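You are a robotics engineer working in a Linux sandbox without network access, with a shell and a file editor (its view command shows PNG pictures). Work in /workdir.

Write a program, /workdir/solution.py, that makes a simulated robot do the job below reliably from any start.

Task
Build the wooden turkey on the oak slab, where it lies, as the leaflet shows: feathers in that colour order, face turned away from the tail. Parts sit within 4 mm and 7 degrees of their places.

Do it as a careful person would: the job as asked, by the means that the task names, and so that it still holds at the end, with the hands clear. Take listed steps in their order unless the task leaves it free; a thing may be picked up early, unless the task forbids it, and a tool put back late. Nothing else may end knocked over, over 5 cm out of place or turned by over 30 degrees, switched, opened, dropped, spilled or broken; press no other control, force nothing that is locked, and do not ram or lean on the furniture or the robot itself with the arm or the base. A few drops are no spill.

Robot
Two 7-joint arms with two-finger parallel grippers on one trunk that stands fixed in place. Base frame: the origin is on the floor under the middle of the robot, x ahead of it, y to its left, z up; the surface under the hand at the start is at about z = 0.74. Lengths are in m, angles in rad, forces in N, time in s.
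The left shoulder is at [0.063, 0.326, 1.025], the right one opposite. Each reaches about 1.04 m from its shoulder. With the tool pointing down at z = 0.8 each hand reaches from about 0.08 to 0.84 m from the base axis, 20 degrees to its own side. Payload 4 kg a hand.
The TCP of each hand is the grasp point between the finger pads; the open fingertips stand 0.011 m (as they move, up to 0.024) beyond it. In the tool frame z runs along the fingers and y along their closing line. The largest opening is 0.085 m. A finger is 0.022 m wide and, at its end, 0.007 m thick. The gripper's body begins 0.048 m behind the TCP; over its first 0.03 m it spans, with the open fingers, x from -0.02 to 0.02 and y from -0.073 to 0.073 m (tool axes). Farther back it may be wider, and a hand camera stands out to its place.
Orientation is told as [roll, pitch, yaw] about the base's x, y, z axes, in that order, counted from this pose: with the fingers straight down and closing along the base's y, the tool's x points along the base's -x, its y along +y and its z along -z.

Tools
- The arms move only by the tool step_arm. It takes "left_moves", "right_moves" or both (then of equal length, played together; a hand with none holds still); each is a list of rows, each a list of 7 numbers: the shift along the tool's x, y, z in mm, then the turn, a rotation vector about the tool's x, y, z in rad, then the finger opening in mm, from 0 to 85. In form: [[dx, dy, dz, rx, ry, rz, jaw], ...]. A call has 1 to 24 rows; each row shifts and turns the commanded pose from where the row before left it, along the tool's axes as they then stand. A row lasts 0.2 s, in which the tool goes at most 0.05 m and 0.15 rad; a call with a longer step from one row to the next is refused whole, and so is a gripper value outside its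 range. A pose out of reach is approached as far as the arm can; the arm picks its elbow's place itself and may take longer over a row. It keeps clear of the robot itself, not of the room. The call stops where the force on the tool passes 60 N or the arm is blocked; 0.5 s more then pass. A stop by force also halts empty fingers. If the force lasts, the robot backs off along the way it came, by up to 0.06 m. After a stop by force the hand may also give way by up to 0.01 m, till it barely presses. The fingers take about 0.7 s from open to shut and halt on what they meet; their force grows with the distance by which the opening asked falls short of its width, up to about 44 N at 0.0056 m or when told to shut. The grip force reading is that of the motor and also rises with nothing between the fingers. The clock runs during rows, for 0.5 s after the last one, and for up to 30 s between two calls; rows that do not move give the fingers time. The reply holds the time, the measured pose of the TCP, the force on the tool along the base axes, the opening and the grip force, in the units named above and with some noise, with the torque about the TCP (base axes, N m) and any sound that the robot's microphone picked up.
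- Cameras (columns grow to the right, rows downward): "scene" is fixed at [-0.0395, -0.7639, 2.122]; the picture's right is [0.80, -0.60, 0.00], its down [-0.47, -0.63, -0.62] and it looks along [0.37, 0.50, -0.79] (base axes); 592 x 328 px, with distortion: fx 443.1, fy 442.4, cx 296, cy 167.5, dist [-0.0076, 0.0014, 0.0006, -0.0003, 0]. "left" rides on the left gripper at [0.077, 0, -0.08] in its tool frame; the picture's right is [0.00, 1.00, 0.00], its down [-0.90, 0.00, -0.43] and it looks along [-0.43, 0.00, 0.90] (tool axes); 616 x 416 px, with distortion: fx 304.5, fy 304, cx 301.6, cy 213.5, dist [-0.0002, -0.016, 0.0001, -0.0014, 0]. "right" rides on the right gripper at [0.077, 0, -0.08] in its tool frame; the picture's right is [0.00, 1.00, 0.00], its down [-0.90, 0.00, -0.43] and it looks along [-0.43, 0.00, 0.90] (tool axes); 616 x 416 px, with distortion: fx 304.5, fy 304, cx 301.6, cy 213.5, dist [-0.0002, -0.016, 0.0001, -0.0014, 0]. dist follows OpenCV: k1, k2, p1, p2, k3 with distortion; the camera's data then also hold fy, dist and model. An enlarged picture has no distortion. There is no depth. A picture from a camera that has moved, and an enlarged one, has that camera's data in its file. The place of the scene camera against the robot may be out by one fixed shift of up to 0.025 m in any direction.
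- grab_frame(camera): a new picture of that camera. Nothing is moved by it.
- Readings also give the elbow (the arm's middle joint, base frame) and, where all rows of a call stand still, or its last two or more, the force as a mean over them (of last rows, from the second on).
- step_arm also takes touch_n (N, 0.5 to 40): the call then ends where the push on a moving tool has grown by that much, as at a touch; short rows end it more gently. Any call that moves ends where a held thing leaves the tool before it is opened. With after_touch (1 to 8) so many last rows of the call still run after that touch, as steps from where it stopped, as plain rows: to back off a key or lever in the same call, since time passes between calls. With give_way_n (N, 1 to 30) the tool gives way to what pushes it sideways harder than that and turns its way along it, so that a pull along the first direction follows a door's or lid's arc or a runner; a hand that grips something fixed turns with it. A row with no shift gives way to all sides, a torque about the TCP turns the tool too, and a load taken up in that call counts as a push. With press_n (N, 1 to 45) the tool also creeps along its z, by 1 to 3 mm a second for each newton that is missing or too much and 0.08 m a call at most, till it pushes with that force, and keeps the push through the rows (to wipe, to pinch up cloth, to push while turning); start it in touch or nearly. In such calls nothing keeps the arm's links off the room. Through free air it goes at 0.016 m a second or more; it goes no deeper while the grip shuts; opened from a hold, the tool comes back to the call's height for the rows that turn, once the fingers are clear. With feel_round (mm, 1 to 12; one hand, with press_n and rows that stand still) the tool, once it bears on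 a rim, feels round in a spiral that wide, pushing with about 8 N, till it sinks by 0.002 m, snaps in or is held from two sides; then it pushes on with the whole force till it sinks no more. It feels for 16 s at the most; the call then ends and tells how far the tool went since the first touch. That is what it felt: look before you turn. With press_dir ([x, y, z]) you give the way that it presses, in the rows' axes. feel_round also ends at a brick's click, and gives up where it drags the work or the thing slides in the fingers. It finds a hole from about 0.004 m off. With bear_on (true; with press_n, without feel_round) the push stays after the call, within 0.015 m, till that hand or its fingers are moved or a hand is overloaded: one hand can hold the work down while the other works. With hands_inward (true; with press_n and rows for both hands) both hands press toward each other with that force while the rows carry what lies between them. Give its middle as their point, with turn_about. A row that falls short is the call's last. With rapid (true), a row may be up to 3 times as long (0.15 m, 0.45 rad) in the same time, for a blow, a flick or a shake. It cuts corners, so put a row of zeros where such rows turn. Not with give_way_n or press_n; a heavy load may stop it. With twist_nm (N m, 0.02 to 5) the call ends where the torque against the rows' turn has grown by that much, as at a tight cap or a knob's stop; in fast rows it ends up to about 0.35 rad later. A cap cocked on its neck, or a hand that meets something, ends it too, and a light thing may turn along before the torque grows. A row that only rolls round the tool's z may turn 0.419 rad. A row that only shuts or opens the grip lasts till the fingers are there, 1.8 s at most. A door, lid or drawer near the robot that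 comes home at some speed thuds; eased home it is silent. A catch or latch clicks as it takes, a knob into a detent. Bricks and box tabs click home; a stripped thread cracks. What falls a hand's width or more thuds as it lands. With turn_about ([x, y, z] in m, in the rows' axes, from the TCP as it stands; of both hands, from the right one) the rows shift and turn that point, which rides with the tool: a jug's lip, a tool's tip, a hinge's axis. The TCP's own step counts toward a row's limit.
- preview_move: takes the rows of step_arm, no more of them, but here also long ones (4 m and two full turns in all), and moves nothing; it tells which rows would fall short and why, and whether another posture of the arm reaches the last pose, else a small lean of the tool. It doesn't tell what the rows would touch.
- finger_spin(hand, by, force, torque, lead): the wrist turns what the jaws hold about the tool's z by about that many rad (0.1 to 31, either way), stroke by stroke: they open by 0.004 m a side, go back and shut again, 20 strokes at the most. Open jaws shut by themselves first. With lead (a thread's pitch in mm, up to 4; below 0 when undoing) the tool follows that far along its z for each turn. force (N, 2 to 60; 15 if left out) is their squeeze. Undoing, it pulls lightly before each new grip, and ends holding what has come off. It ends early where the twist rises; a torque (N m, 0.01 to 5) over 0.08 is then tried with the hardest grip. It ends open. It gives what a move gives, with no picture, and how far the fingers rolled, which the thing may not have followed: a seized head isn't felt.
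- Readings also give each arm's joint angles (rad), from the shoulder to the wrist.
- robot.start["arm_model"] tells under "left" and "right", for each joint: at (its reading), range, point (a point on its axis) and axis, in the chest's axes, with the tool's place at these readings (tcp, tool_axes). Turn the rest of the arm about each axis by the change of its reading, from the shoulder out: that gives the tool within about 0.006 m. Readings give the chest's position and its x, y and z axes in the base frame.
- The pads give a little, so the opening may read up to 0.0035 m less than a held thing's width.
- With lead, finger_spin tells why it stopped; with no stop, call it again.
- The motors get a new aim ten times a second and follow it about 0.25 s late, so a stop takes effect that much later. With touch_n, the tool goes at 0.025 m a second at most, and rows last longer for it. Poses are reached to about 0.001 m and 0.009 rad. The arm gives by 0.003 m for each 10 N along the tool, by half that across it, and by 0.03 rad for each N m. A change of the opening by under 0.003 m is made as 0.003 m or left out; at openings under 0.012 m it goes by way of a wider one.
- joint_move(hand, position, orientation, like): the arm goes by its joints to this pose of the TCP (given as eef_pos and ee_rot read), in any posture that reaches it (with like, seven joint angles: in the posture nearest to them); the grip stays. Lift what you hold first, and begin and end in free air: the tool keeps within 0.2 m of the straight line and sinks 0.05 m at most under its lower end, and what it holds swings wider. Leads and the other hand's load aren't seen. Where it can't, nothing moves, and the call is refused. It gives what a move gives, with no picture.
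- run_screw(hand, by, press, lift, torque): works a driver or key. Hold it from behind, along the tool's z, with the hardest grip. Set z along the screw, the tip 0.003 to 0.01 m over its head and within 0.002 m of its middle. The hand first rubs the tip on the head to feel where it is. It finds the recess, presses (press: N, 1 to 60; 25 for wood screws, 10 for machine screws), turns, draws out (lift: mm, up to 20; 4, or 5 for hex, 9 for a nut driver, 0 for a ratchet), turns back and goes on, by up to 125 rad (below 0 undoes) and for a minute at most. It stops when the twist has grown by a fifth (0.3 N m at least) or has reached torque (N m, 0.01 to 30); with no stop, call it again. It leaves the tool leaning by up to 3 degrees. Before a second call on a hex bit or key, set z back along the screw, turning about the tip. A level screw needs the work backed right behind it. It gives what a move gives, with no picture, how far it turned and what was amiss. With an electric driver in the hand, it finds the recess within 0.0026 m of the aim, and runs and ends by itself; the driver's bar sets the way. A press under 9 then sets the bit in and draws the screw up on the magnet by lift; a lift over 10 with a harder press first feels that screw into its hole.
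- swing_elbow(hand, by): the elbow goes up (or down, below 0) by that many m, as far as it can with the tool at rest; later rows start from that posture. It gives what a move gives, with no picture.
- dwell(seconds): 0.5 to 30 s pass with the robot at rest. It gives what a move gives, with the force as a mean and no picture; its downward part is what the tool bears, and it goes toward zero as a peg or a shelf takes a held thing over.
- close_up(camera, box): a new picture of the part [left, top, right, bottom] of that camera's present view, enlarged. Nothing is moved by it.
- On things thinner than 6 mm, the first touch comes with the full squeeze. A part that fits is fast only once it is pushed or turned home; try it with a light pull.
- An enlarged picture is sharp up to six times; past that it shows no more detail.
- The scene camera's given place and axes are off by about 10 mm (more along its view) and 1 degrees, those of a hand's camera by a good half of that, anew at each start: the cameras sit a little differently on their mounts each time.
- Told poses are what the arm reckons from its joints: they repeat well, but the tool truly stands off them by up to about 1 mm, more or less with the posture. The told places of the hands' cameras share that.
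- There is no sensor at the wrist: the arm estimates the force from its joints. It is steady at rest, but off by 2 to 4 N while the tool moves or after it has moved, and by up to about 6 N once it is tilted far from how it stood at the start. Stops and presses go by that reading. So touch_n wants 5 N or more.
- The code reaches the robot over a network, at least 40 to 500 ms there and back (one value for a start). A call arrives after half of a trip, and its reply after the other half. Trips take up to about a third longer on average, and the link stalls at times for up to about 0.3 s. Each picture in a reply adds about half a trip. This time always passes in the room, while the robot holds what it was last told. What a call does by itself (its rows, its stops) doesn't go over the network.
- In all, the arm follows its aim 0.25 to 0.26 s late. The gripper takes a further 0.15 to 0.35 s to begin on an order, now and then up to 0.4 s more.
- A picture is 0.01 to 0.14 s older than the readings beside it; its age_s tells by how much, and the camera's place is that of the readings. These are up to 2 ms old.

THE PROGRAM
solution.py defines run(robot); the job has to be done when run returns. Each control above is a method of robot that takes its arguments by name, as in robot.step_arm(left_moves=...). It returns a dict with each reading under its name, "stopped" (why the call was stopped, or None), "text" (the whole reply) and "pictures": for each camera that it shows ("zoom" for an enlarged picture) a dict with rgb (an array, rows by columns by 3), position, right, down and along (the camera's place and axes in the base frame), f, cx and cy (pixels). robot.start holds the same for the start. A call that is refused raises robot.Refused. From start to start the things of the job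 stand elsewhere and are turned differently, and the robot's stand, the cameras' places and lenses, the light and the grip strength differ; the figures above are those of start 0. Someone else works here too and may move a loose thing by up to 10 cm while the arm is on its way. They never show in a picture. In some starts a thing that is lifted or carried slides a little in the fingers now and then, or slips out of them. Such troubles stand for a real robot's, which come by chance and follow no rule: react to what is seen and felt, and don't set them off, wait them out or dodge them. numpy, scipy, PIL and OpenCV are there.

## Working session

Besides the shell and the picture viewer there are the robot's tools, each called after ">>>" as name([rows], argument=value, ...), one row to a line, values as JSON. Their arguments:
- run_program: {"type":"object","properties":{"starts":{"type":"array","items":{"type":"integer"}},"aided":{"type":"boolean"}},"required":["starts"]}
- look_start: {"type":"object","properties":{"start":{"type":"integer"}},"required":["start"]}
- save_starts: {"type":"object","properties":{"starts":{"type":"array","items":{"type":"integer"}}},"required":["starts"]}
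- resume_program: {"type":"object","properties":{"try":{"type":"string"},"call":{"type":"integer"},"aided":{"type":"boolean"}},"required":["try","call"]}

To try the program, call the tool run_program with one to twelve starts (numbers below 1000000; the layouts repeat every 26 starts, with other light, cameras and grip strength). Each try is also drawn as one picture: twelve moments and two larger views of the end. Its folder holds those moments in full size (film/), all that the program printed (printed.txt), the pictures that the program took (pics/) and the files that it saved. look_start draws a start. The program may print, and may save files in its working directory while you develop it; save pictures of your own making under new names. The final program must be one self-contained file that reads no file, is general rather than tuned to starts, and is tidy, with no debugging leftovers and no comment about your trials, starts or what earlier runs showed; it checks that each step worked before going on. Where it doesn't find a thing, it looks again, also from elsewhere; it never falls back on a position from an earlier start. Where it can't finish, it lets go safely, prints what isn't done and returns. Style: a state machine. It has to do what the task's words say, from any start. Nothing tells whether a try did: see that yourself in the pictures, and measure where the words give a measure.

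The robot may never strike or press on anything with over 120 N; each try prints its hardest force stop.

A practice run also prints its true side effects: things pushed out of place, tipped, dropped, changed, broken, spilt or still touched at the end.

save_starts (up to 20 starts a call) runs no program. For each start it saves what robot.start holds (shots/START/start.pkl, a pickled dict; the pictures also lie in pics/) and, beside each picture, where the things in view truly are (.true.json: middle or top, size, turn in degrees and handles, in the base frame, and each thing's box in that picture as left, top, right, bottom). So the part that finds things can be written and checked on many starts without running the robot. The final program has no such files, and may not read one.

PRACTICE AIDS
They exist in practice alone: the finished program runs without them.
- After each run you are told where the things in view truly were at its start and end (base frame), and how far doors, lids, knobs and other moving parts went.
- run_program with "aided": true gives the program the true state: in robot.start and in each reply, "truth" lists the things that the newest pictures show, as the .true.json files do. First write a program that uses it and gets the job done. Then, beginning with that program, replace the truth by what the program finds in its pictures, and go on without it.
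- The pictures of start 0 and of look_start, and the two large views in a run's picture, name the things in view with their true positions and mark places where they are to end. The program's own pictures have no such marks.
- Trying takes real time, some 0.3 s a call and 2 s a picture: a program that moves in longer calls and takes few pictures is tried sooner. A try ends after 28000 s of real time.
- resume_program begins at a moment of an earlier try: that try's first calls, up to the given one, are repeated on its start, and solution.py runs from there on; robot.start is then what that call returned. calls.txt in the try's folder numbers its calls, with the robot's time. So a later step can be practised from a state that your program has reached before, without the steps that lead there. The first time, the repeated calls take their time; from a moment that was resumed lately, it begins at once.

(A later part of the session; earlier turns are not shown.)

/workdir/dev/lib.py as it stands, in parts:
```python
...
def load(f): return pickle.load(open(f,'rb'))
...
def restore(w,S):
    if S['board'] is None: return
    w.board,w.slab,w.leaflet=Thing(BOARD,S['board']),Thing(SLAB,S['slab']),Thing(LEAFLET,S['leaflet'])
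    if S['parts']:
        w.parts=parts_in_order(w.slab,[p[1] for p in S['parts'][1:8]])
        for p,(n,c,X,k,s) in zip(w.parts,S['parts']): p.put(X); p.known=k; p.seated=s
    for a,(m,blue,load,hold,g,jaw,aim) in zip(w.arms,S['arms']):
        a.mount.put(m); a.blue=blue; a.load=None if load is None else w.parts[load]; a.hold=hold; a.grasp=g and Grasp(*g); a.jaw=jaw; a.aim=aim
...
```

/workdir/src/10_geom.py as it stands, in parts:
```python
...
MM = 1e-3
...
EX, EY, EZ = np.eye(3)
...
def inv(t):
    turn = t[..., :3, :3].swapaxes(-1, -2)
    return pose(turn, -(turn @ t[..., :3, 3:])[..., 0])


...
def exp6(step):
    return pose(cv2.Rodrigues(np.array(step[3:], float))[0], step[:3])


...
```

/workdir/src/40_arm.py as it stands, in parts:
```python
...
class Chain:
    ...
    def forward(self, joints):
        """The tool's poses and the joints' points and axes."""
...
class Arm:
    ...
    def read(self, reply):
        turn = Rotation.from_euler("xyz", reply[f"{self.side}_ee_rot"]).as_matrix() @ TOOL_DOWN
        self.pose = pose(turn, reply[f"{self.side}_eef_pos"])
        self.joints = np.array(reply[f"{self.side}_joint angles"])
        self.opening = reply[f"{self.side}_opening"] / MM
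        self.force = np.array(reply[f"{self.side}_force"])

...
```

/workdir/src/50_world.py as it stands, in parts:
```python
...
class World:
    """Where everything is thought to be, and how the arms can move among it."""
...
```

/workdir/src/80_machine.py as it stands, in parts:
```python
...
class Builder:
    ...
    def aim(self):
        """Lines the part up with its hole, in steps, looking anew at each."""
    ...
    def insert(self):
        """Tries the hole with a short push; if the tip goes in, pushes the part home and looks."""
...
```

```bash
cd /workdir/dev; cat > /tmp/j1.py <<'E'
import sys; sys.path.insert(0,'/workdir/dev')
from lib import *
np.set_printoptions(precision=1,suppress=True,linewidth=220)
d,lo,hi=sys.argv[1],int(sys.argv[2]),int(sys.argv[3])
f=open(f'/workdir/runs/{d}/log.pkl','rb'); k=0; S=None
while k<hi:
    n,kw,r=pickle.load(f)
    if n=='start': w=World(r); continue
    if n=='mark':
        restore(w,r); S=r; continue
    k+=1
    if n=='step_arm':
        a=w.left if 'left_moves' in kw else w.right; q0=a.joints; P0=a.pose; A0=a.aim
        for row in kw[a.side+'_moves']: a.aim=a.aim@exp6(np.r_[np.array(row[:3])*MM,row[3:6]])
        for b in w.arms: b.read(r)
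        if k>=lo and a.load:
            X,P,A=(x[0] for x in a.chain.forward(a.joints[None])); J=np.vstack([np.cross(A,X[:3,3]-P).T,A.T])
            tov=lambda T,U: np.r_[T[:3,3]-U[:3,3],Rotation.from_matrix(T[:3,:3]@U[:3,:3].T).as_rotvec()]
            Jp=np.linalg.pinv(J); p=a.load; tip=lambda T:(inv(p.goal)@T@a.hold)[:3,3]/MM-p.kind.travel*EZ
            print(k,'aimtip',tip(a.aim),'tip',tip(a.pose),'| dq_aim',Jp@tov(a.aim,A0)*1e3,'dq',(a.joints-q0)*1e3,'lag',Jp@tov(a.aim,a.pose)*1e3)
    elif n=='joint_move':
        for b in w.arms: b.read(r)
print(r.get('right_joint angles'),r.get('right_ee_rot'), a.joints, np.linalg.svd(J)[2][-1]*10)
E
python3 /tmp/j1.py 012_start9 101 172
```

```text
101 aimtip [ 1.2  0.8 19.4] tip [ 0.8 -0.2 19.3] | dq_aim [  7.    0.3   0.2  -1.1  -6.   -5.4 -15.9] dq [ 21.   6.  23.  -5. -18.   5. -11.] lag [-1.1  0.  -0.2 -1.2 -2.2  2.3 -5. ]
102 aimtip [0.4 1.  9.1] tip [ 0.2  0.8 10. ] | dq_aim [ 10.4   6.1  -6.1   9.4 -12.3 -17.3  -2.6] dq [  3.   5.  -9.  10. -15. -16.  -3.] lag [ 4.9  1.5  2.4 -6.4  5.1  1.7 -7.2]
105 aimtip [0.2 0.2 4.8] tip [-0.7 -0.6  5. ] | dq_aim [  9.2   6.4   2.6  -9.2   4.5  -2.3 -12. ] dq [  9.   7.   2.  -8.   5.  -1. -14.] lag [ 5.  -0.8  2.6 -4.3  4.5 -1.1 -4.2]
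106 aimtip [0.8 0.8 3.7] tip [ 0.1 -0.1  4.5] | dq_aim [ 2.3 -1.1 -0.4  2.2 -1.6 -5.3  1.9] dq [  7.  -4.   0.   5.   0. -11.   3.] lag [  0.6   3.7   0.3 -10.4   2.5   6.   -5.6]
109 aimtip [0.8 0.9 1.8] tip [0.1 0.5 2.4] | dq_aim [-1.5  5.3 -3.1 -5.6 -1.4  4.6  0.6] dq [ -5.   9.  -4. -16.   2.  14.  -3.] lag [ 3.3 -0.7  1.2 -0.5  0.9 -2.9 -2.6]
110 aimtip [0.7 0.4 1.2] tip [-0.1 -0.5  1.5] | dq_aim [  3.7  -3.7   0.7   9.9  -2.1 -10.    2.4] dq [  8.  -7.   2.  21.  -4. -23.   3.] lag [-1.4  3.2 -0.6 -9.2  1.2  6.4 -3. ]
111 aimtip [0.7 1.  1. ] tip [ 0.  -0.   1.4] | dq_aim [-4.   4.4 -2.  -8.8 -0.1  8.6 -0.8] dq [ -7.   9.  -4. -17.   4.  20.  -1.] lag [ 2.4 -1.6  0.6  0.8 -0.6 -3.1 -1.8]
112 aimtip [ 0.7  1.  -5. ] tip [-0.1  0.4 -5. ] | dq_aim [ 7.5  5.  -2.1 -0.  -3.7 -8.2 -4. ] dq [ 7.  3. -3. -2. -4. -9. -6.] lag [ 1.2 -1.4  0.7  0.8 -0.5 -2.6 -0.8]
113 aimtip [  0.7   1.  -19.9] tip [ -0.1   0.4 -19.1] | dq_aim [ 18.6  13.3  -5.3  -1.8  -9.3 -19.9 -10.6] dq [ 16.  14.  -7.  -2.  -7. -19. -12.] lag [ 2.3 -0.6  0.3  0.7 -1.1 -3.9 -1.4]
114 aimtip [  0.7   1.  -23.9] tip [  1.4   0.3 -19.2] | dq_aim [ 5.   3.5 -1.4 -0.5 -2.5 -5.3 -2.8] dq [ 0.  0.  0. -3.  0.  0. -3.] lag [ 6.1  2.  -2.4  3.  -4.  -7.7 -1.1]
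117 aimtip [ -0.9   0.9 -27.8] tip [  0.1   0.4 -19.3] | dq_aim [ 5.   3.4 -1.4 -0.1 -2.5 -5.4 -2.7] dq [ 0.  2.  0. -2. -1. -2.  0.] lag [ 12.7   4.1  -2.7   4.4  -4.9 -13.7  -4.6]
120 aimtip [ -1.6   0.9 -31.6] tip [  0.7  -0.3 -19.7] | dq_aim [ 5.1  3.3 -1.4 -0.1 -2.4 -5.4 -2.8] dq [ 4.  2.  0. -5.  3.  0. -9.] lag [ 14.3   5.3  -6.8   8.6  -9.6 -18.    0.2]
123 aimtip [-3.4  2.  -7. ] tip [-3.7  1.4 -6.1] | dq_aim [-31.2 -18.5   8.4  -3.3  14.8  34.5  15.2] dq [-20. -14.   0.   5.   9.  17.  16.] lag [ 1.8 -2.  -0.6  5.1 -3.1 -5.9  1.2]
126 aimtip [0.3 0.6 8.1] tip [-0.3  0.5  9.5] | dq_aim [ -0.5   0.4  22.9 -43.5  39.3  43.7 -38.4] dq [ -3.  -4.  21. -39.  40.  42. -39.] lag [ 2.8  0.3 -0.1  1.2 -0.9 -4.9  0.1]
127 aimtip [0.6 0.  7.6] tip [ 0.2 -0.6  8.2] | dq_aim [ 0.9  2.4  0.4 -4.1  1.9  1.1 -0.9] dq [ 0.  6. -2. -3.  0.  0. -2.] lag [ 4.5 -2.2  1.4  1.4  1.8 -4.7 -0. ]
130 aimtip [0.4 0.7 4. ] tip [ 0.6 -0.3  4.7] | dq_aim [ 13.1 -14.8  -2.4  40.4  -9.1 -40.3  23.4] dq [ 16. -18.  -2.  44.  -7. -47.  23.] lag [ 1.6 -0.5 -0.3 -1.   0.5  0.3 -0.3]
131 aimtip [-0.3  1.   3.3] tip [-0.7  0.7  4.1] | dq_aim [-2.2  2.2 -1.9 -2.5 -1.6  4.3 -0.6] dq [-2.  2. -1. -2.  0.  7. -2.] lag [ 1.   1.1 -0.4 -2.5  0.5 -0.5  1.1]
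134 aimtip [0.4 0.3 1.9] tip [0.1 0.1 2.9] | dq_aim [-2.5  3.2 -3.1 -4.6 -1.6  2.3  5.5] dq [-7.  2. -6. -4. -5.  2. 13.] lag [ 4.3  1.   1.8 -3.6  3.1 -0.5 -4.9]
135 aimtip [0.3 0.1 0.8] tip [ 0.1 -0.7  1.7] | dq_aim [ 4.3  0.7  2.  -1.2  2.1 -1.  -6.7] dq [  5.   5.   4.  -8.   7.   3. -13.] lag [ 2.3 -1.9 -0.3  3.4 -1.8 -4.8  0.6]
136 aimtip [0.2 0.9 0.4] tip [-0.1  0.8  0.7] | dq_aim [-1.3 -2.5 -2.3  7.1 -5.2 -5.   5.2] dq [-2. -4. -5.  8. -7. -7.  9.] lag [ 3.8 -1.6  1.9  2.3  0.9 -4.1 -3.7]
137 aimtip [0.3 0.1 0.7] tip [-0.6  0.4  1.4] | dq_aim [ 1.8  0.5  2.2 -1.1  2.5  0.3 -4.5] dq [-1. -1.  0.  2.  0.  0.  2.] lag [  6.3   0.1   4.   -1.6   3.2  -3.3 -10.4]
138 aimtip [ 0.9 -0.4  0.1] tip [ 0.9 -0.   1.1] | dq_aim [ 2.7  2.   2.  -4.   2.2  0.6 -6.8] dq [  7.   1.   5.  -7.   5.   2. -18.] lag [ 2.   0.8 -0.   0.3  0.3 -2.6  0.5]
139 aimtip [ 0.9 -0.4 -5.5] tip [ 2.1 -0.4  0.1] | dq_aim [ 7.1  4.7 -1.9 -0.  -3.3 -7.5 -4.1] dq [ 1.  2.  0.  2.  0. -5. -1.] lag [ 7.8  4.3 -1.9 -0.2 -0.9 -5.7 -2.3]
140 aimtip [ 0.9 -0.4 -0.6] tip [ 1.  -0.5  0.3] | dq_aim [-6.2 -4.1  1.6  0.   2.9  6.6  3.6] dq [-1.  0. -2. -2.  2.  3.  0.] lag [ 2.3  0.1  0.2  0.1  0.6 -2.  -0.2]
143 aimtip [-0.1  0.1  8.1] tip [0.  0.5 8.8] | dq_aim [-18.   -5.4  -4.4  -0.8   1.5  17.1  23.5] dq [-16.  -9.  -5.   5.   1.  11.  26.] lag [ 0.6  2.5  0.1 -3.6  1.1  2.2 -2.4]
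144 aimtip [-0.1 -0.4  8.3] tip [ 0.3 -0.7  9.6] | dq_aim [-1.8  2.6 -0.1 -3.9  0.5  4.3 -2.3] dq [-2.  2.  0. -1.  0.  2.  2.] lag [ 1.5  3.3 -0.  -6.2  1.8  4.7 -5.3]
147 aimtip [-0.4  0.3  3.4] tip [-0.6  0.3  4.7] | dq_aim [  8.6   2.1   2.1   0.9  -2.2  -6.3 -16.2] dq [  4.   2.   0.   3.  -5.  -6. -11.] lag [  4.    4.4   2.6 -10.3   4.8   6.2 -12.9]
148 aimtip [ 0.2 -0.   2.7] tip [-0.1 -0.4  4. ] | dq_aim [ 3.5  1.8  2.4 -4.   2.5  0.5 -8.1] dq [  5.   3.   3. -10.   7.   4. -12.] lag [ 3.   0.7  0.8 -0.4 -0.7 -1.5 -6.6]
151 aimtip [1.2 0.4 1.3] tip [ 0.8 -0.2  2.8] | dq_aim [  3.3  -1.1  -0.6   6.9  -4.8 -11.7   2. ] dq [ 14.   6.  23.   3. -19.   3.   2.] lag [ 3.3 -1.4 -0.5  4.1 -2.1 -6.8  1.5]
152 aimtip [1.2 0.6 0.2] tip [1.6 0.6 1.5] | dq_aim [ 1.2 -1.4 -1.7  4.5 -2.  -6.4  7.6] dq [  2.  -6.  -3.  14.  -5. -15.  12.] lag [ 2.2  3.6  0.6 -7.8  3.7  4.9 -5. ]
153 aimtip [0.6 0.1 0.1] tip [ 0.4 -0.1  0.9] | dq_aim [ -0.5   5.4   0.9 -12.    5.4  11.1  -6.8] dq [ -2.   9.   0. -21.   8.  19. -11.] lag [ 3.3 -0.6  0.7  1.2  0.6 -3.5 -0.9]
154 aimtip [1.  0.1 0.1] tip [0.4 0.  1. ] | dq_aim [ 1.5 -4.   0.1  9.  -3.1 -8.9  3.7] dq [0. 0. 0. 0. 0. 0. 0.] lag [  4.7  -4.5   0.8  10.4  -2.6 -12.6   3. ]
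155 aimtip [ 1.5  0.1 -0.1] tip [1.4 0.3 0.9] | dq_aim [ 1.7 -3.6 -0.1  9.  -3.5 -9.3  3.8] dq [  3.  -9.   0.  23.  -8. -23.  11.] lag [ 4.1  1.1  1.8 -2.8  3.1 -0.8 -4.7]
156 aimtip [ 1.5  0.1 -5.5] tip [3.4 0.2 0.6] | dq_aim [ 6.8  4.6 -1.8 -0.1 -3.2 -7.3 -3.9] dq [ 0.  2. -2. -4. -2. -3. -4.] lag [ 9.5  4.  -1.6  0.8  0.  -5.9 -3.4]
157 aimtip [ 1.5  0.1 -1.1] tip [1.7 0.2 0.5] | dq_aim [-5.6 -3.7  1.5  0.   2.7  6.   3.2] dq [-1. -2.  0.  4.  2.  1.  2.] lag [ 5.   1.3  1.5 -2.7  3.1 -1.1 -4.5]
160 aimtip [-0.1 -0.1  7.4] tip [-0.4 -0.8  8.3] | dq_aim [-13.1  -5.6  -0.6  -4.3   7.7  21.   12.6] dq [-16.  -1.  -5. -12.  10.  27.  14.] lag [ 8.  -3.6  3.4  3.5  2.8 -6.9 -5.6]
161 aimtip [0.2 0.7 8.1] tip [0.3 0.3 8.6] | dq_aim [ 3.  -4.7  2.   5.8 -0.1 -5.6 -1.4] dq [  9.  -9.   5.  14.  -2. -14.  -2.] lag [ 2.6  1.1  1.4 -4.5  3.1  2.7 -5.4]
164 aimtip [-0.1  0.4  3.5] tip [-0.7  0.2  4.8] | dq_aim [  4.5   7.9   0.7  -7.1  -1.    0.8 -14.6] dq [  1.  10.   0. -16.   6.  10. -17.] lag [ 4.1 -2.1  0.8  6.2 -2.4 -8.6 -1.7]
165 aimtip [0.6 0.2 2.7] tip [ 0.4 -0.2  3.1] | dq_aim [  1.6  -3.1  -0.8  10.6  -5.7 -11.5   3.8] dq [  4.  -7.  -4.  21. -11. -23.  10.] lag [ 2.8  0.7  2.1 -3.5  2.1  2.1 -8.8]
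168 aimtip [-0.7  0.4  2.2] tip [-0.2  0.2  3.4] | dq_aim [ 0.2  4.2 -0.3 -7.7  4.   9.4 -4.6] dq [  2.   6.   4. -14.   7.  13. -17.] lag [ 1.5  0.2 -1.   1.1 -0.6 -1.7  1.5]
169 aimtip [-1.4  0.2  0.6] tip [-1.2  0.   1.7] | dq_aim [-0.3  0.2 -3.3  4.6 -3.1 -4.9  9.7] dq [-6.  1. -7.  5. -5. -4. 17.] lag [ 5.3 -1.4  1.7  2.3  1.5 -4.3 -3.6]
170 aimtip [-1.4  0.2 -5.7] tip [-1.2  0.4 -4.7] | dq_aim [ 7.8  5.4 -2.2 -0.4 -3.8 -8.3 -4.6] dq [ 7.  6. -4.  0. -5. -7. -3.] lag [ 6.1 -1.3  2.6  1.8  2.9 -4.4 -4.7]
171 aimtip [ -1.4   0.2 -21. ] tip [ -0.7   0.3 -18.8] | dq_aim [ 18.8  13.9  -5.3  -2.5  -9.2 -19.8 -11.6] dq [ 16.  10.  -7.   0.  -7. -21. -12.] lag [ 7.4  1.2  2.4 -2.5  4.5 -1.6 -7. ]
172 aimtip [ -1.4   0.2 -25. ] tip [  0.4   0.5 -18.8] | dq_aim [ 4.9  3.6 -1.4 -0.7 -2.4 -5.2 -3. ] dq [ 0.  2.  0. -5.  1.  0. -4.] lag [11.8  2.9 -0.2  3.   0.2 -9.2 -5.7]
[0.431, 0.838, 0.497, 1.29, -0.929, 1.211, -1.269] [0.002, -0.488, 1.555] [ 0.4  0.8  0.5  1.3 -0.9  1.2 -1.3] [-3.4 -1.2 -7.  -0.2  4.8 -3.  -2.4]
```

```bash
cd /workdir; tail -32 runs/012_start11/trace.txt | cut -c1-200; grep -n -B6 -A6 "no free way" runs/012_start11/trace.txt | cut -c1-200; echo; tail -24 runs/012_start7/trace.txt | cut -c1-220
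```

```text
   push 5.9 None tip [-0.66  1.04 -4.51] F [ 1.04 -0.94 -0.55]
   push 15.5 None tip [ -0.1    0.71 -20.11] F [ 1.11 -1.23  0.31]
   push 3.1 None tip [  0.23   0.25 -23.  ] F [0.1  1.77 0.31]
   joint[669] [0.96 0.54] tip [  0.46   1.83 -24.57] rot [-1.98 -2.13  2.97] part [-0.56  0.13 -0.82 -0.11  0.17  0.13] host [-5.76  1.03  0.3 ]
[669|730s] RELEASE red feather
   joint[673] [0.33 0.44] tip [  1.06  -0.99 -36.97] rot [-3.45 -5.06  6.25] part [-0.73 -2.99 -8.87 -1.98  2.36  2.53] host [-6.29 -4.67  1.31]
  TROUBLE RELEASE the red feather is not in its place
[673|734s] RECOVER red feather
[673|734s] CHECK_BOARD red feather
   park right
[676|744s] CHOOSE red feather
[676|744s] LOCATE red feather
   park left
     identify 0.95
   examine red feather [ 685.76 -124.4   764.76] True [ 1.  0. -0.]
[682|758s] CHOOSE red feather
[682|758s] PICK red feather
   take left w10 c15.4 at[26.58  0.07 26.9 ] z[-0.94 -0.02 -0.34] dir [ 0.31 -0.19 -0.93] corr [ 0.58  0.11 -1.65 -0.26  1.27 -0.05] open 34
     opening 12.6 F [ 0.7 -2.  -1.4] err [-0.61 -0.01  0.22  0.02  0.05 -0.05]
[690|777s] DECIDE red feather
   hold True 0.94 moved(tool axes) [-1.41  0.11 -0.31 -0.68  2.95  0.36]
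[691|777s] HAND_OVER red feather
   hold True 0.82 moved(tool axes) [-0.86 -2.14  1.86 -1.44 -0.68  1.05]
   take right w6 c0.0 at[ 0.    0.   91.12] z[ 0.  0. -1.] dir [ 0.01  0.36 -0.93] corr [ 3.23 -1.07 -0.31  0.64 -1.39 -0.85] open 26
     opening 5.9 F [1.9 0.  1.2] err [-0.2   0.5  -0.16 -0.41 -0.34  0.15]
[705|812s] DECIDE red feather
   hold True 0.97 moved(tool axes) [ 0.35  1.92 -0.55 -0.2  -0.58 -0.41]
[706|812s] CARRY red feather
   place right dir [-0.2   0.9  -0.39] watch [ 0.77  0.33 -0.55]
[709|825s] AIM red feather
   joint[711] [0.91 0.34] tip [-1.86 -5.21 24.36] rot [ 0.2  -2.04 -1.4 ] part [-0.41 -4.91  1.77 -0.86 -0.12  0.51] host [-0.6  -1.3  -1.29]
  TROUBLE AIM the red feather and its place are not clearly seen
17-   take right w20 c0.3 at[  0.    26.46 102.53] z[ 0.   -0.5  -0.87] dir [ 0.    0.5  -0.87] corr [ 0.13  1.25 -0.27 -0.01 -0.03 -0.01] open 44
18-     opening 20.0 F [ 1.2  0.8 -0.2] err [-0.04 -0.67 -1.19  0.01 -0.02 -0.29]
19-[44|104s] DECIDE tail
20-   hold True 0.95 moved(tool axes) [-0.38  0.77 -0.21  0.56  0.05 -0.26]
21-[45|104s] CARRY tail
22-   park left
23:  TROUBLE CARRY no free way for the right arm
24-[46|110s] RECOVER tail
25-[46|110s] DECIDE tail
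26-   hold True 0.95 moved(tool axes) [ 0.28  0.02 -0.43 -0.04 -0.06 -0.04]
27-[47|110s] CARRY tail
28-   place right dir [-0.01  0.5  -0.87] watch [ 0.83 -0.   -0.56]
29-[49|124s] AIM tail

[767|1005s] PUT_DOWN red feather
   park left
[773|1024s] RECOVER red feather
[773|1024s] CHECK_BOARD red feather
[775|1028s] CHOOSE red feather
[775|1028s] LOCATE red feather
     identify 0.95
   examine red feather [ 404.4  -465.91  742.29] True [ 1.   -0.01  0.  ]
[781|1045s] CHOOSE red feather
[781|1045s] PICK red feather
   park left
   take right w35 c15.5 at[25.13 -0.62 90.73] z[-0.94 -0.03  0.34] dir [-0.09 -0.35 -0.93] corr [ 0.59  0.27 -2.22  0.04  1.1  -0.03] open 59
  TROUBLE PICK the fingers shut to 0.0 mm on the red feather
[790|1070s] RECOVER red feather
[791|1071s] CHECK_BOARD red feather
[793|1080s] CHOOSE red feather
[793|1080s] LOCATE red feather
   park left
   park left
   park left
   park left
     identify 0.33
   examine red feather [579.03  -9.5  849.46] False [ 1.   -0.01  0.02]
  TROUBLE LOCATE no place to look from
```

View /workdir/runs/012_start11/film.png

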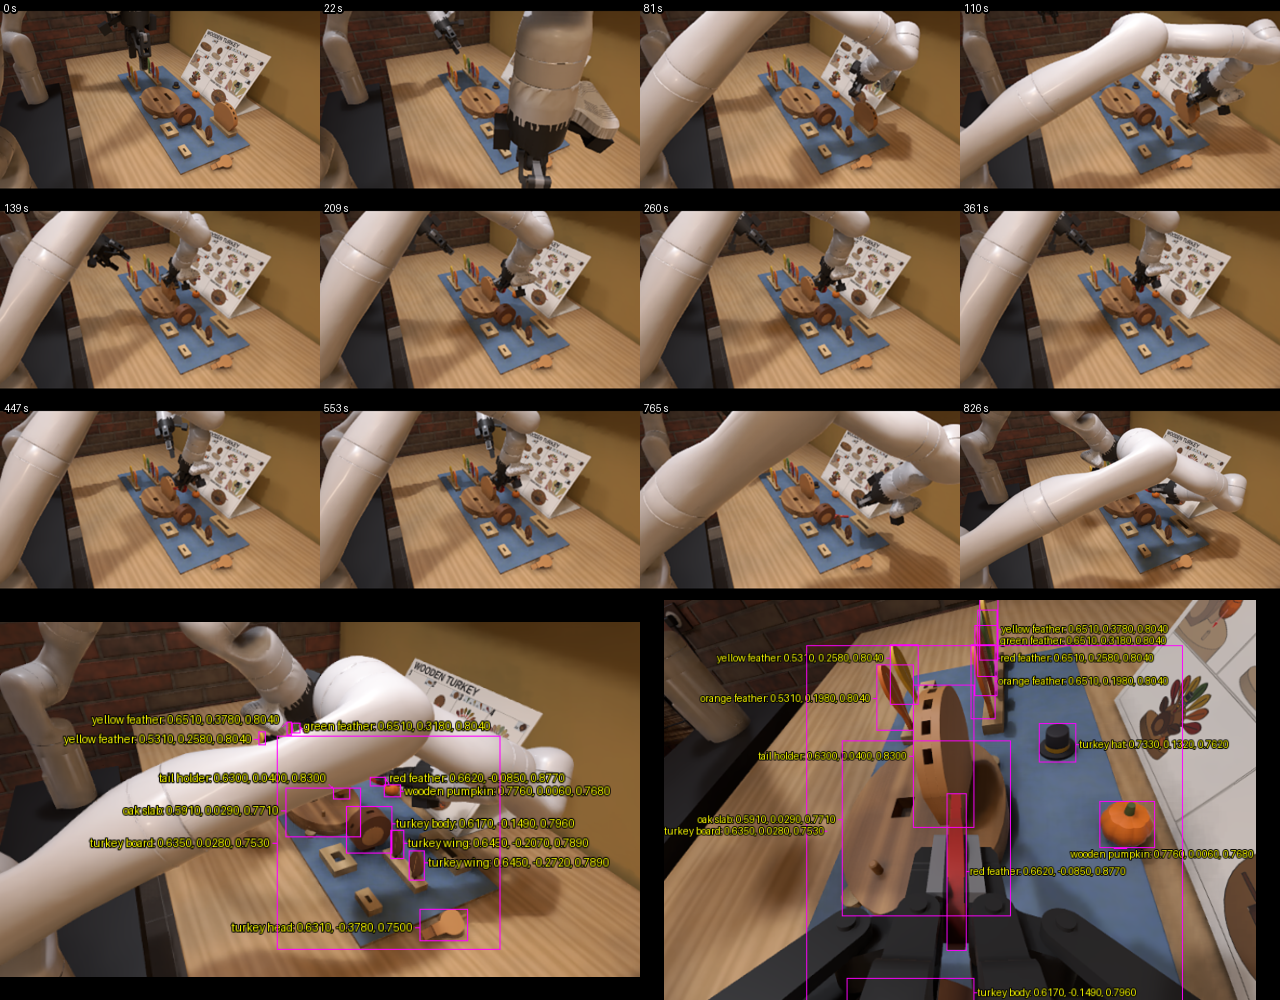

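```bash
cd /workdir && ls && wc -l src/*.py dev/*.py && cat build.sh && cat src/00_head.py src/10_geom.py
```

```text
__pycache__
build.sh
dev
mont.py
pics
runs
shots
solution.py
src
src_old
start0
tab.py
v
    20 src/00_head.py
   327 src/10_geom.py
   217 src/20_kit.py
   203 src/30_vision.py
   116 src/40_arm.py
   396 src/50_world.py
   179 src/60_rig.py
   171 src/70_find.py
   560 src/80_machine.py
    87 dev/base0.py
    20 dev/col.py
    65 dev/core.py
    23 dev/data1.py
     5 dev/ed.py
    23 dev/exp1.py
    14 dev/f2.py
    13 dev/f3.py
    35 dev/fake.py
    36 dev/fit1.py
    56 dev/fit2.py
    23 dev/fitd.py
    77 dev/lib.py
    24 dev/log.py
    31 dev/look1.py
    75 dev/look2.py
    45 dev/look3.py
    29 dev/mkrestore.py
    27 dev/rect.py
    18 dev/restore.py
    16 dev/see.py
     9 dev/show.py
    28 dev/sim.py
     2 dev/stop1.py
    55 dev/trace.py
    17 dev/why.py
  3042 total
#!/bin/bash
# build.sh [dev files...]
cd /workdir; cat src/*.py > solution.py
for f in "$@"; do cat dev/$f.py >> solution.py; done
python3 -m py_compile solution.py && wc -l solution.py
"""Builds the wooden turkey on its oak slab with two arms.

Every part has a model of convex solids whose edges are fitted to the pictures. A planner chooses
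arm and grasp, and passes a part from hand to hand where one grasp cannot both lift and seat it.
At each joint the free hand's camera watches while the tenon is lined up with its hole.
"""
from collections import Counter
from dataclasses import dataclass
from enum import Enum, auto
from functools import cached_property, lru_cache
from itertools import product

import cv2
import numpy as np
from scipy.linalg import block_diag
from scipy.optimize import linear_sum_assignment
from scipy.sparse.csgraph import dijkstra
from scipy.spatial import ConvexHull
from scipy.spatial.transform import Rotation

# ---------------------------------------------------------------- geometry

MM = 1e-3
DEG = np.pi / 180
EX, EY, EZ = np.eye(3)


def pose(turn=np.eye(3), at=(0, 0, 0)):
    """One pose or a stack of them, as 4 x 4 matrices."""
    out = np.zeros(np.broadcast_shapes(np.shape(turn)[:-2], np.shape(at)[:-1]) + (4, 4))
    out[..., :3, :3], out[..., :3, 3], out[..., 3, 3] = turn, at, 1
    return out


def shift(x=0.0, y=0.0, z=0.0):
    """A pure shift, given in mm."""
    return pose(at=(x * MM, y * MM, z * MM))


def spin(axis, degrees):
    return pose(Rotation.from_rotvec(np.multiply.outer(degrees, axis) * DEG).as_matrix())


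def inv(t):
    turn = t[..., :3, :3].swapaxes(-1, -2)
    return pose(turn, -(turn @ t[..., :3, 3:])[..., 0])


def apply(t, points):
    origin = t[..., :3, 3]
    return points @ t[..., :3, :3].swapaxes(-1, -2) + (origin if t.ndim == 2 else origin[..., None, :])


def exp6(step):
    return pose(cv2.Rodrigues(np.array(step[3:], float))[0], step[:3])


def log6(t):
    return np.r_[t[:3, 3], Rotation.from_matrix(t[:3, :3]).as_rotvec()]


def gap(a, b):
    """Distance (m) and angle (rad) between two poses."""
    step = log6(inv(a) @ b)
    return np.linalg.norm(step[:3]), np.linalg.norm(step[3:])


def between(a, b, share):
    return a @ exp6(share * log6(inv(a) @ b))


def unit(v):
    return v / np.maximum(np.linalg.norm(v, axis=-1, keepdims=True), 1e-12)


def facing(way):
    """Poses at the origin whose z axes point along way."""
    z = unit(np.asarray(way, float))
    x = unit(np.cross(np.where(np.abs(z[..., 1:2]) < 0.9, EY, EX), z))
    return pose(np.stack([x, np.cross(z, x), z], -1))


def plumb(t):
    """The turn nearest to that of a pose whose z axis points straight up."""
    return spin(EZ, np.arctan2(t[1, 0] - t[0, 1], t[0, 0] + t[1, 1]) / DEG)


def spread(a, b, spacing):
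    count = max(1, round(np.linalg.norm(b - a) / spacing))
    return a + np.outer((np.arange(count) + 0.5) / count, b - a)


def thin_out(rows, count):
    return rows[::max(1, len(rows) // count)]


def all_ways(count):
    """Directions spread evenly over the sphere."""
    z, angle = 1 - (2 * np.arange(count) + 1) / count, np.arange(count) * np.pi * (3 - np.sqrt(5))
    return np.c_[np.sqrt(1 - z * z) * np.cos(angle), np.sqrt(1 - z * z) * np.sin(angle), z]


def grid(*axes):
    return np.stack(np.meshgrid(*axes, indexing="ij"), -1).reshape(-1, len(axes))


SIGHTS = all_ways(300)


class Solid:
    """The convex hull of some points given in mm."""

    def __init__(self, points):
        self.hull = ConvexHull(np.asarray(points, float) * MM)
        self.corners = self.hull.points[self.hull.vertices]
        self.low, self.high = self.corners.min(0), self.corners.max(0)
        bounds = np.c_[np.r_[-np.eye(3), np.eye(3)], np.r_[self.low, -self.high]]
        self.planes = np.unique(np.vstack([self.hull.equations, bounds]).round(6), axis=0)
        self.centre = (self.low + self.high) / 2
        self.radius = np.linalg.norm(self.corners - self.centre, axis=1).max()

    def edges(self):
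        hull, normals = self.hull, self.hull.equations[:, :3]
        for i, (triangle, others) in enumerate(zip(hull.simplices, hull.neighbors)):
            for k, j in enumerate(others):
                if j > i and normals[i] @ normals[j] < 1 - 1e-6:
                    a, b = hull.points[np.delete(triangle, k)]
                    yield a, b, normals[i], normals[j]

    def heights(self, points):
        """How far the points lie outside each face."""
        return points @ self.planes[:, :3].T + self.planes[:, 3]

    def crosses(self, starts, ends):
        """Which of the straight lines pass through the solid, more than grazing it."""
        first, last = self.heights(starts) + 0.15 * MM, self.heights(ends) + 0.15 * MM
        share = first / np.where(first == last, 1e-12, first - last)
        enter, leave = np.where(first > 0, share, 0).max(1), np.where(last > 0, share, 1).min(1)
        return (enter < leave) & ~((first > 0) & (last > 0)).any(1)

    def skin(self, spacing):
        """Points all over the surface."""
        points = [self.corners] + [spread(a, b, spacing) for a, b, first, second in self.edges()
                                   if first @ second < 0.75]
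        for a, b, c in self.hull.points[self.hull.simplices]:
            n = int(max(np.linalg.norm(b - a), np.linalg.norm(c - a), np.linalg.norm(c - b)) / spacing) + 1
            i, j = np.nonzero(np.add.outer(np.arange(n + 1), np.arange(n + 1)) <= n)
            points.append(a + np.outer(i / n, b - a) + np.outer(j / n, c - a))
        points = np.vstack(points)
        return points[np.unique(np.round((points - self.centre) / spacing), axis=0, return_index=True)[1]]


class Shape:
    """Convex solids and lines drawn on them (mouths of holes, painted marks)."""

    def __init__(self, solids, marks=(), spacing=1.5):
        self.solids, self.marks, self.spacing = solids, marks, spacing * MM
        self.corners = np.vstack([s.corners for s in solids])
        self.low, self.high = self.corners.min(0), self.corners.max(0)
        self.centre = (self.low + self.high) / 2
        self.radius = np.linalg.norm(self.corners - self.centre, axis=1).max()

    @cached_property
    def samples(self):
        """Rows of: point on an edge, its direction, the normals of its two faces, and if it is sharp."""
        rows = []

        def add(a, b, first, second, sharp, others=()):
            points = spread(a, b, self.spacing)
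            for other in others:
                points = points[other.heights(points).max(1) > 0.05 * MM]
            rest = np.r_[unit(b - a), first, second, sharp]
            rows.append(np.hstack([points, np.tile(rest, (len(points), 1))]))

        for solid in self.solids:
            others = [s for s in self.solids if s is not solid]
            for a, b, first, second in solid.edges():
                add(a, b, first, second, first @ second < 0.75, others)
        for line, normal in self.marks:
            line = np.asarray(line, float) * MM
            for a, b in zip(line[:-1], line[1:]):
                add(a, b, normal, normal, True)
        return np.vstack(rows)

    def outline(self, eye):
        """The rows of samples that lie on edges seen from an eye."""
        rows = self.samples
        to_eye = unit(eye - rows[:, :3])
        first, second = (rows[:, 6:9] * to_eye).sum(1), (rows[:, 9:12] * to_eye).sum(1)
        shown = (first * second < 0) | ((rows[:, 12] > 0) & (np.minimum(first, second) > 0.08))
        rows = rows[shown & (np.abs((rows[:, 3:6] * to_eye).sum(1)) < 0.95)]
        return rows[~self.hides(np.broadcast_to(eye, (len(rows), 3)), rows[:, :3])]

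    @cached_property
    def sketches(self):
        """A sparse outline as seen from each of the SIGHTS."""
        return [self.outline(self.centre + 0.3 * way)[::3] for way in SIGHTS]

    @cached_property
    def rests(self):
        """The directions that point up when the shape lies at rest on a plane."""
        weight = np.average([s.corners.mean(0) for s in self.solids], 0, [s.hull.volume for s in self.solids])
        planes = ConvexHull(self.corners).equations
        heights = -(planes[:, :3] @ weight + planes[:, 3])
        feet = weight + heights[:, None] * planes[:, :3]
        stable = (feet @ planes[:, :3].T + planes[:, 3]).max(1) < 0.01 * MM
        return -planes[stable, :3][np.argsort(heights[stable])]

    @cached_property
    def skin(self):
        return np.vstack([s.skin(np.clip(s.radius / 5, 5 * MM, 14 * MM)) for s in self.solids])

    @cached_property
    def fine_skin(self):
        return np.vstack([s.skin(max(2 * MM, self.radius / 22)) for s in self.solids])

    @cached_property
    def core(self):
        """Points well inside the shape's outline from any side."""
        return np.vstack([s.centre + 0.6 * (s.skin(5 * MM) - s.centre) for s in self.solids])

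    def distance(self, points, limit):
        """A lower bound of each point's distance from the shape, cut off at limit."""
        out = np.full(len(points), limit)
        close = within(points, self, limit)
        for solid in self.solids if len(close) else ():
            near = close[within(points[close], solid, limit)]
            out[near] = np.minimum(out[near], solid.heights(points[near]).max(1))
        return out

    def hides(self, eyes, points):
        """Which of the points cannot be seen from their eyes; all in the shape's axes."""
        out = np.zeros(len(points), bool)
        ways = unit(points - eyes)
        close = np.nonzero(passes(eyes, ways, self))[0]
        for solid in self.solids if len(close) else ():
            near = close[~out[close] & passes(eyes[close], ways[close], solid)]
            if len(near):
                out[near] = solid.crosses(eyes[near], points[near])
        return out


def within(points, body, margin):
    """The indices of the points that lie in a body's widened bounding box."""
    near = np.nonzero((points[:, 2] > body.low[2] - margin) & (points[:, 2] < body.high[2] + margin))[0]
    flat = points[near, :2]
    return near[((flat > body.low[:2] - margin) & (flat < body.high[:2] + margin)).all(1)]


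def passes(starts, ways, body):
    """Which of the lines meet a body's bounding sphere."""
    to = body.centre - starts
    return (to * to).sum(1) - (to * ways).sum(1) ** 2 < body.radius ** 2


def box(x, y, z):
    """Each side is a range, or a size about zero."""
    return Solid(list(product(*(s if np.ndim(s) else (-s / 2, s / 2) for s in (x, y, z)))))


def prism(thickness, outline):
    """An outline of (y, z) points drawn out along x."""
    faces = thickness if np.ndim(thickness) else (-thickness / 2, thickness / 2)
    return Solid([(x, y, z) for x in faces for y, z in outline])


def plate(thickness, outline):
    """A prism whose outline is given for y >= 0 and mirrored."""
    return prism(thickness, [(side * y, z) for y, z in outline for side in (-1, 1)])


def ring(a, b=None, count=24):
    angles = np.linspace(0, 2 * np.pi, count + 1)
    return np.c_[a * np.cos(angles), (b or a) * np.sin(angles)]


def turned(profile, at=(0, 0), count=24):
    """A profile of (radius, z) points turned about the z axis."""
    return Solid([(at[0] + x, at[1] + y, z) for r, z in profile for x, y in ring(r, count=count)])


def arc(radius, height, end, count):
    angles = np.linspace(0, end * DEG, count + 1)
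    return list(zip(radius * np.sin(angles), height + radius * np.cos(angles)))


def mouth(frame, x, y):
    """The mark of a hole x by y mm that opens along the z axis of frame."""
    corners = np.array([(-x, -y, 0), (x, -y, 0), (x, y, 0), (-x, y, 0), (-x, -y, 0)]) / 2
    return apply(frame, corners * MM) / MM, frame[:3, 2]


def on_faces(thickness, line):
    """The marks of a line of (y, z) points painted on both faces of a plate."""
    return [([(side * thickness / 2, y, z) for y, z in line], side * EX) for side in (-1, 1)]


def doubt(mm, degrees, about=np.eye(4)):
    """The covariance of a pose, from standard deviations along and round the axes of about."""
    turn = about[:3, :3]
    carry = np.block([[turn, np.cross(about[:3, 3], turn.T).T], [np.zeros((3, 3)), turn]])
    carry = carry * np.r_[np.broadcast_to(mm, 3) * MM, np.broadcast_to(degrees, 3) * DEG]
    return carry @ carry.T


class Frame:
    """A pose that is estimated from pictures; without a covariance it is taken as exact."""

    def __init__(self, where, covariance=None):
        self.put(where, covariance)

    def put(self, where, covariance=None):
        self.pose, self.guess, self.covariance = where, where, covariance


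class Thing(Frame):
    def __init__(self, shape, where, covariance=None):
        super().__init__(where, covariance)
        self.shape = shape

    @property
    def centre(self):
        return apply(self.pose, self.shape.centre)


def distance(points, things, limit):
    """How far each point is from the nearest of the things, up to limit."""
    flat = points.reshape(-1, 3)
    out = np.full(len(flat), limit)
    low, high = flat.min(0) - limit, flat.max(0) + limit
    for thing in things:
        corners = apply(thing.pose, thing.shape.corners)
        if (corners.min(0) < high).all() and (corners.max(0) > low).all():
            out = np.minimum(out, thing.shape.distance(apply(inv(thing.pose), flat), limit))
    return out.reshape(points.shape[:-1])


def hidden(eyes, points, things):
    """Which of the points the things hide from the eyes."""
    eyes, points = np.broadcast_arrays(eyes, points)
    out = np.zeros(points.shape[:-1], bool)
    for thing in things:
        back, left = inv(thing.pose), ~out
        out[left] = thing.shape.hides(apply(back, eyes[left]), apply(back, points[left]))
    return out
```

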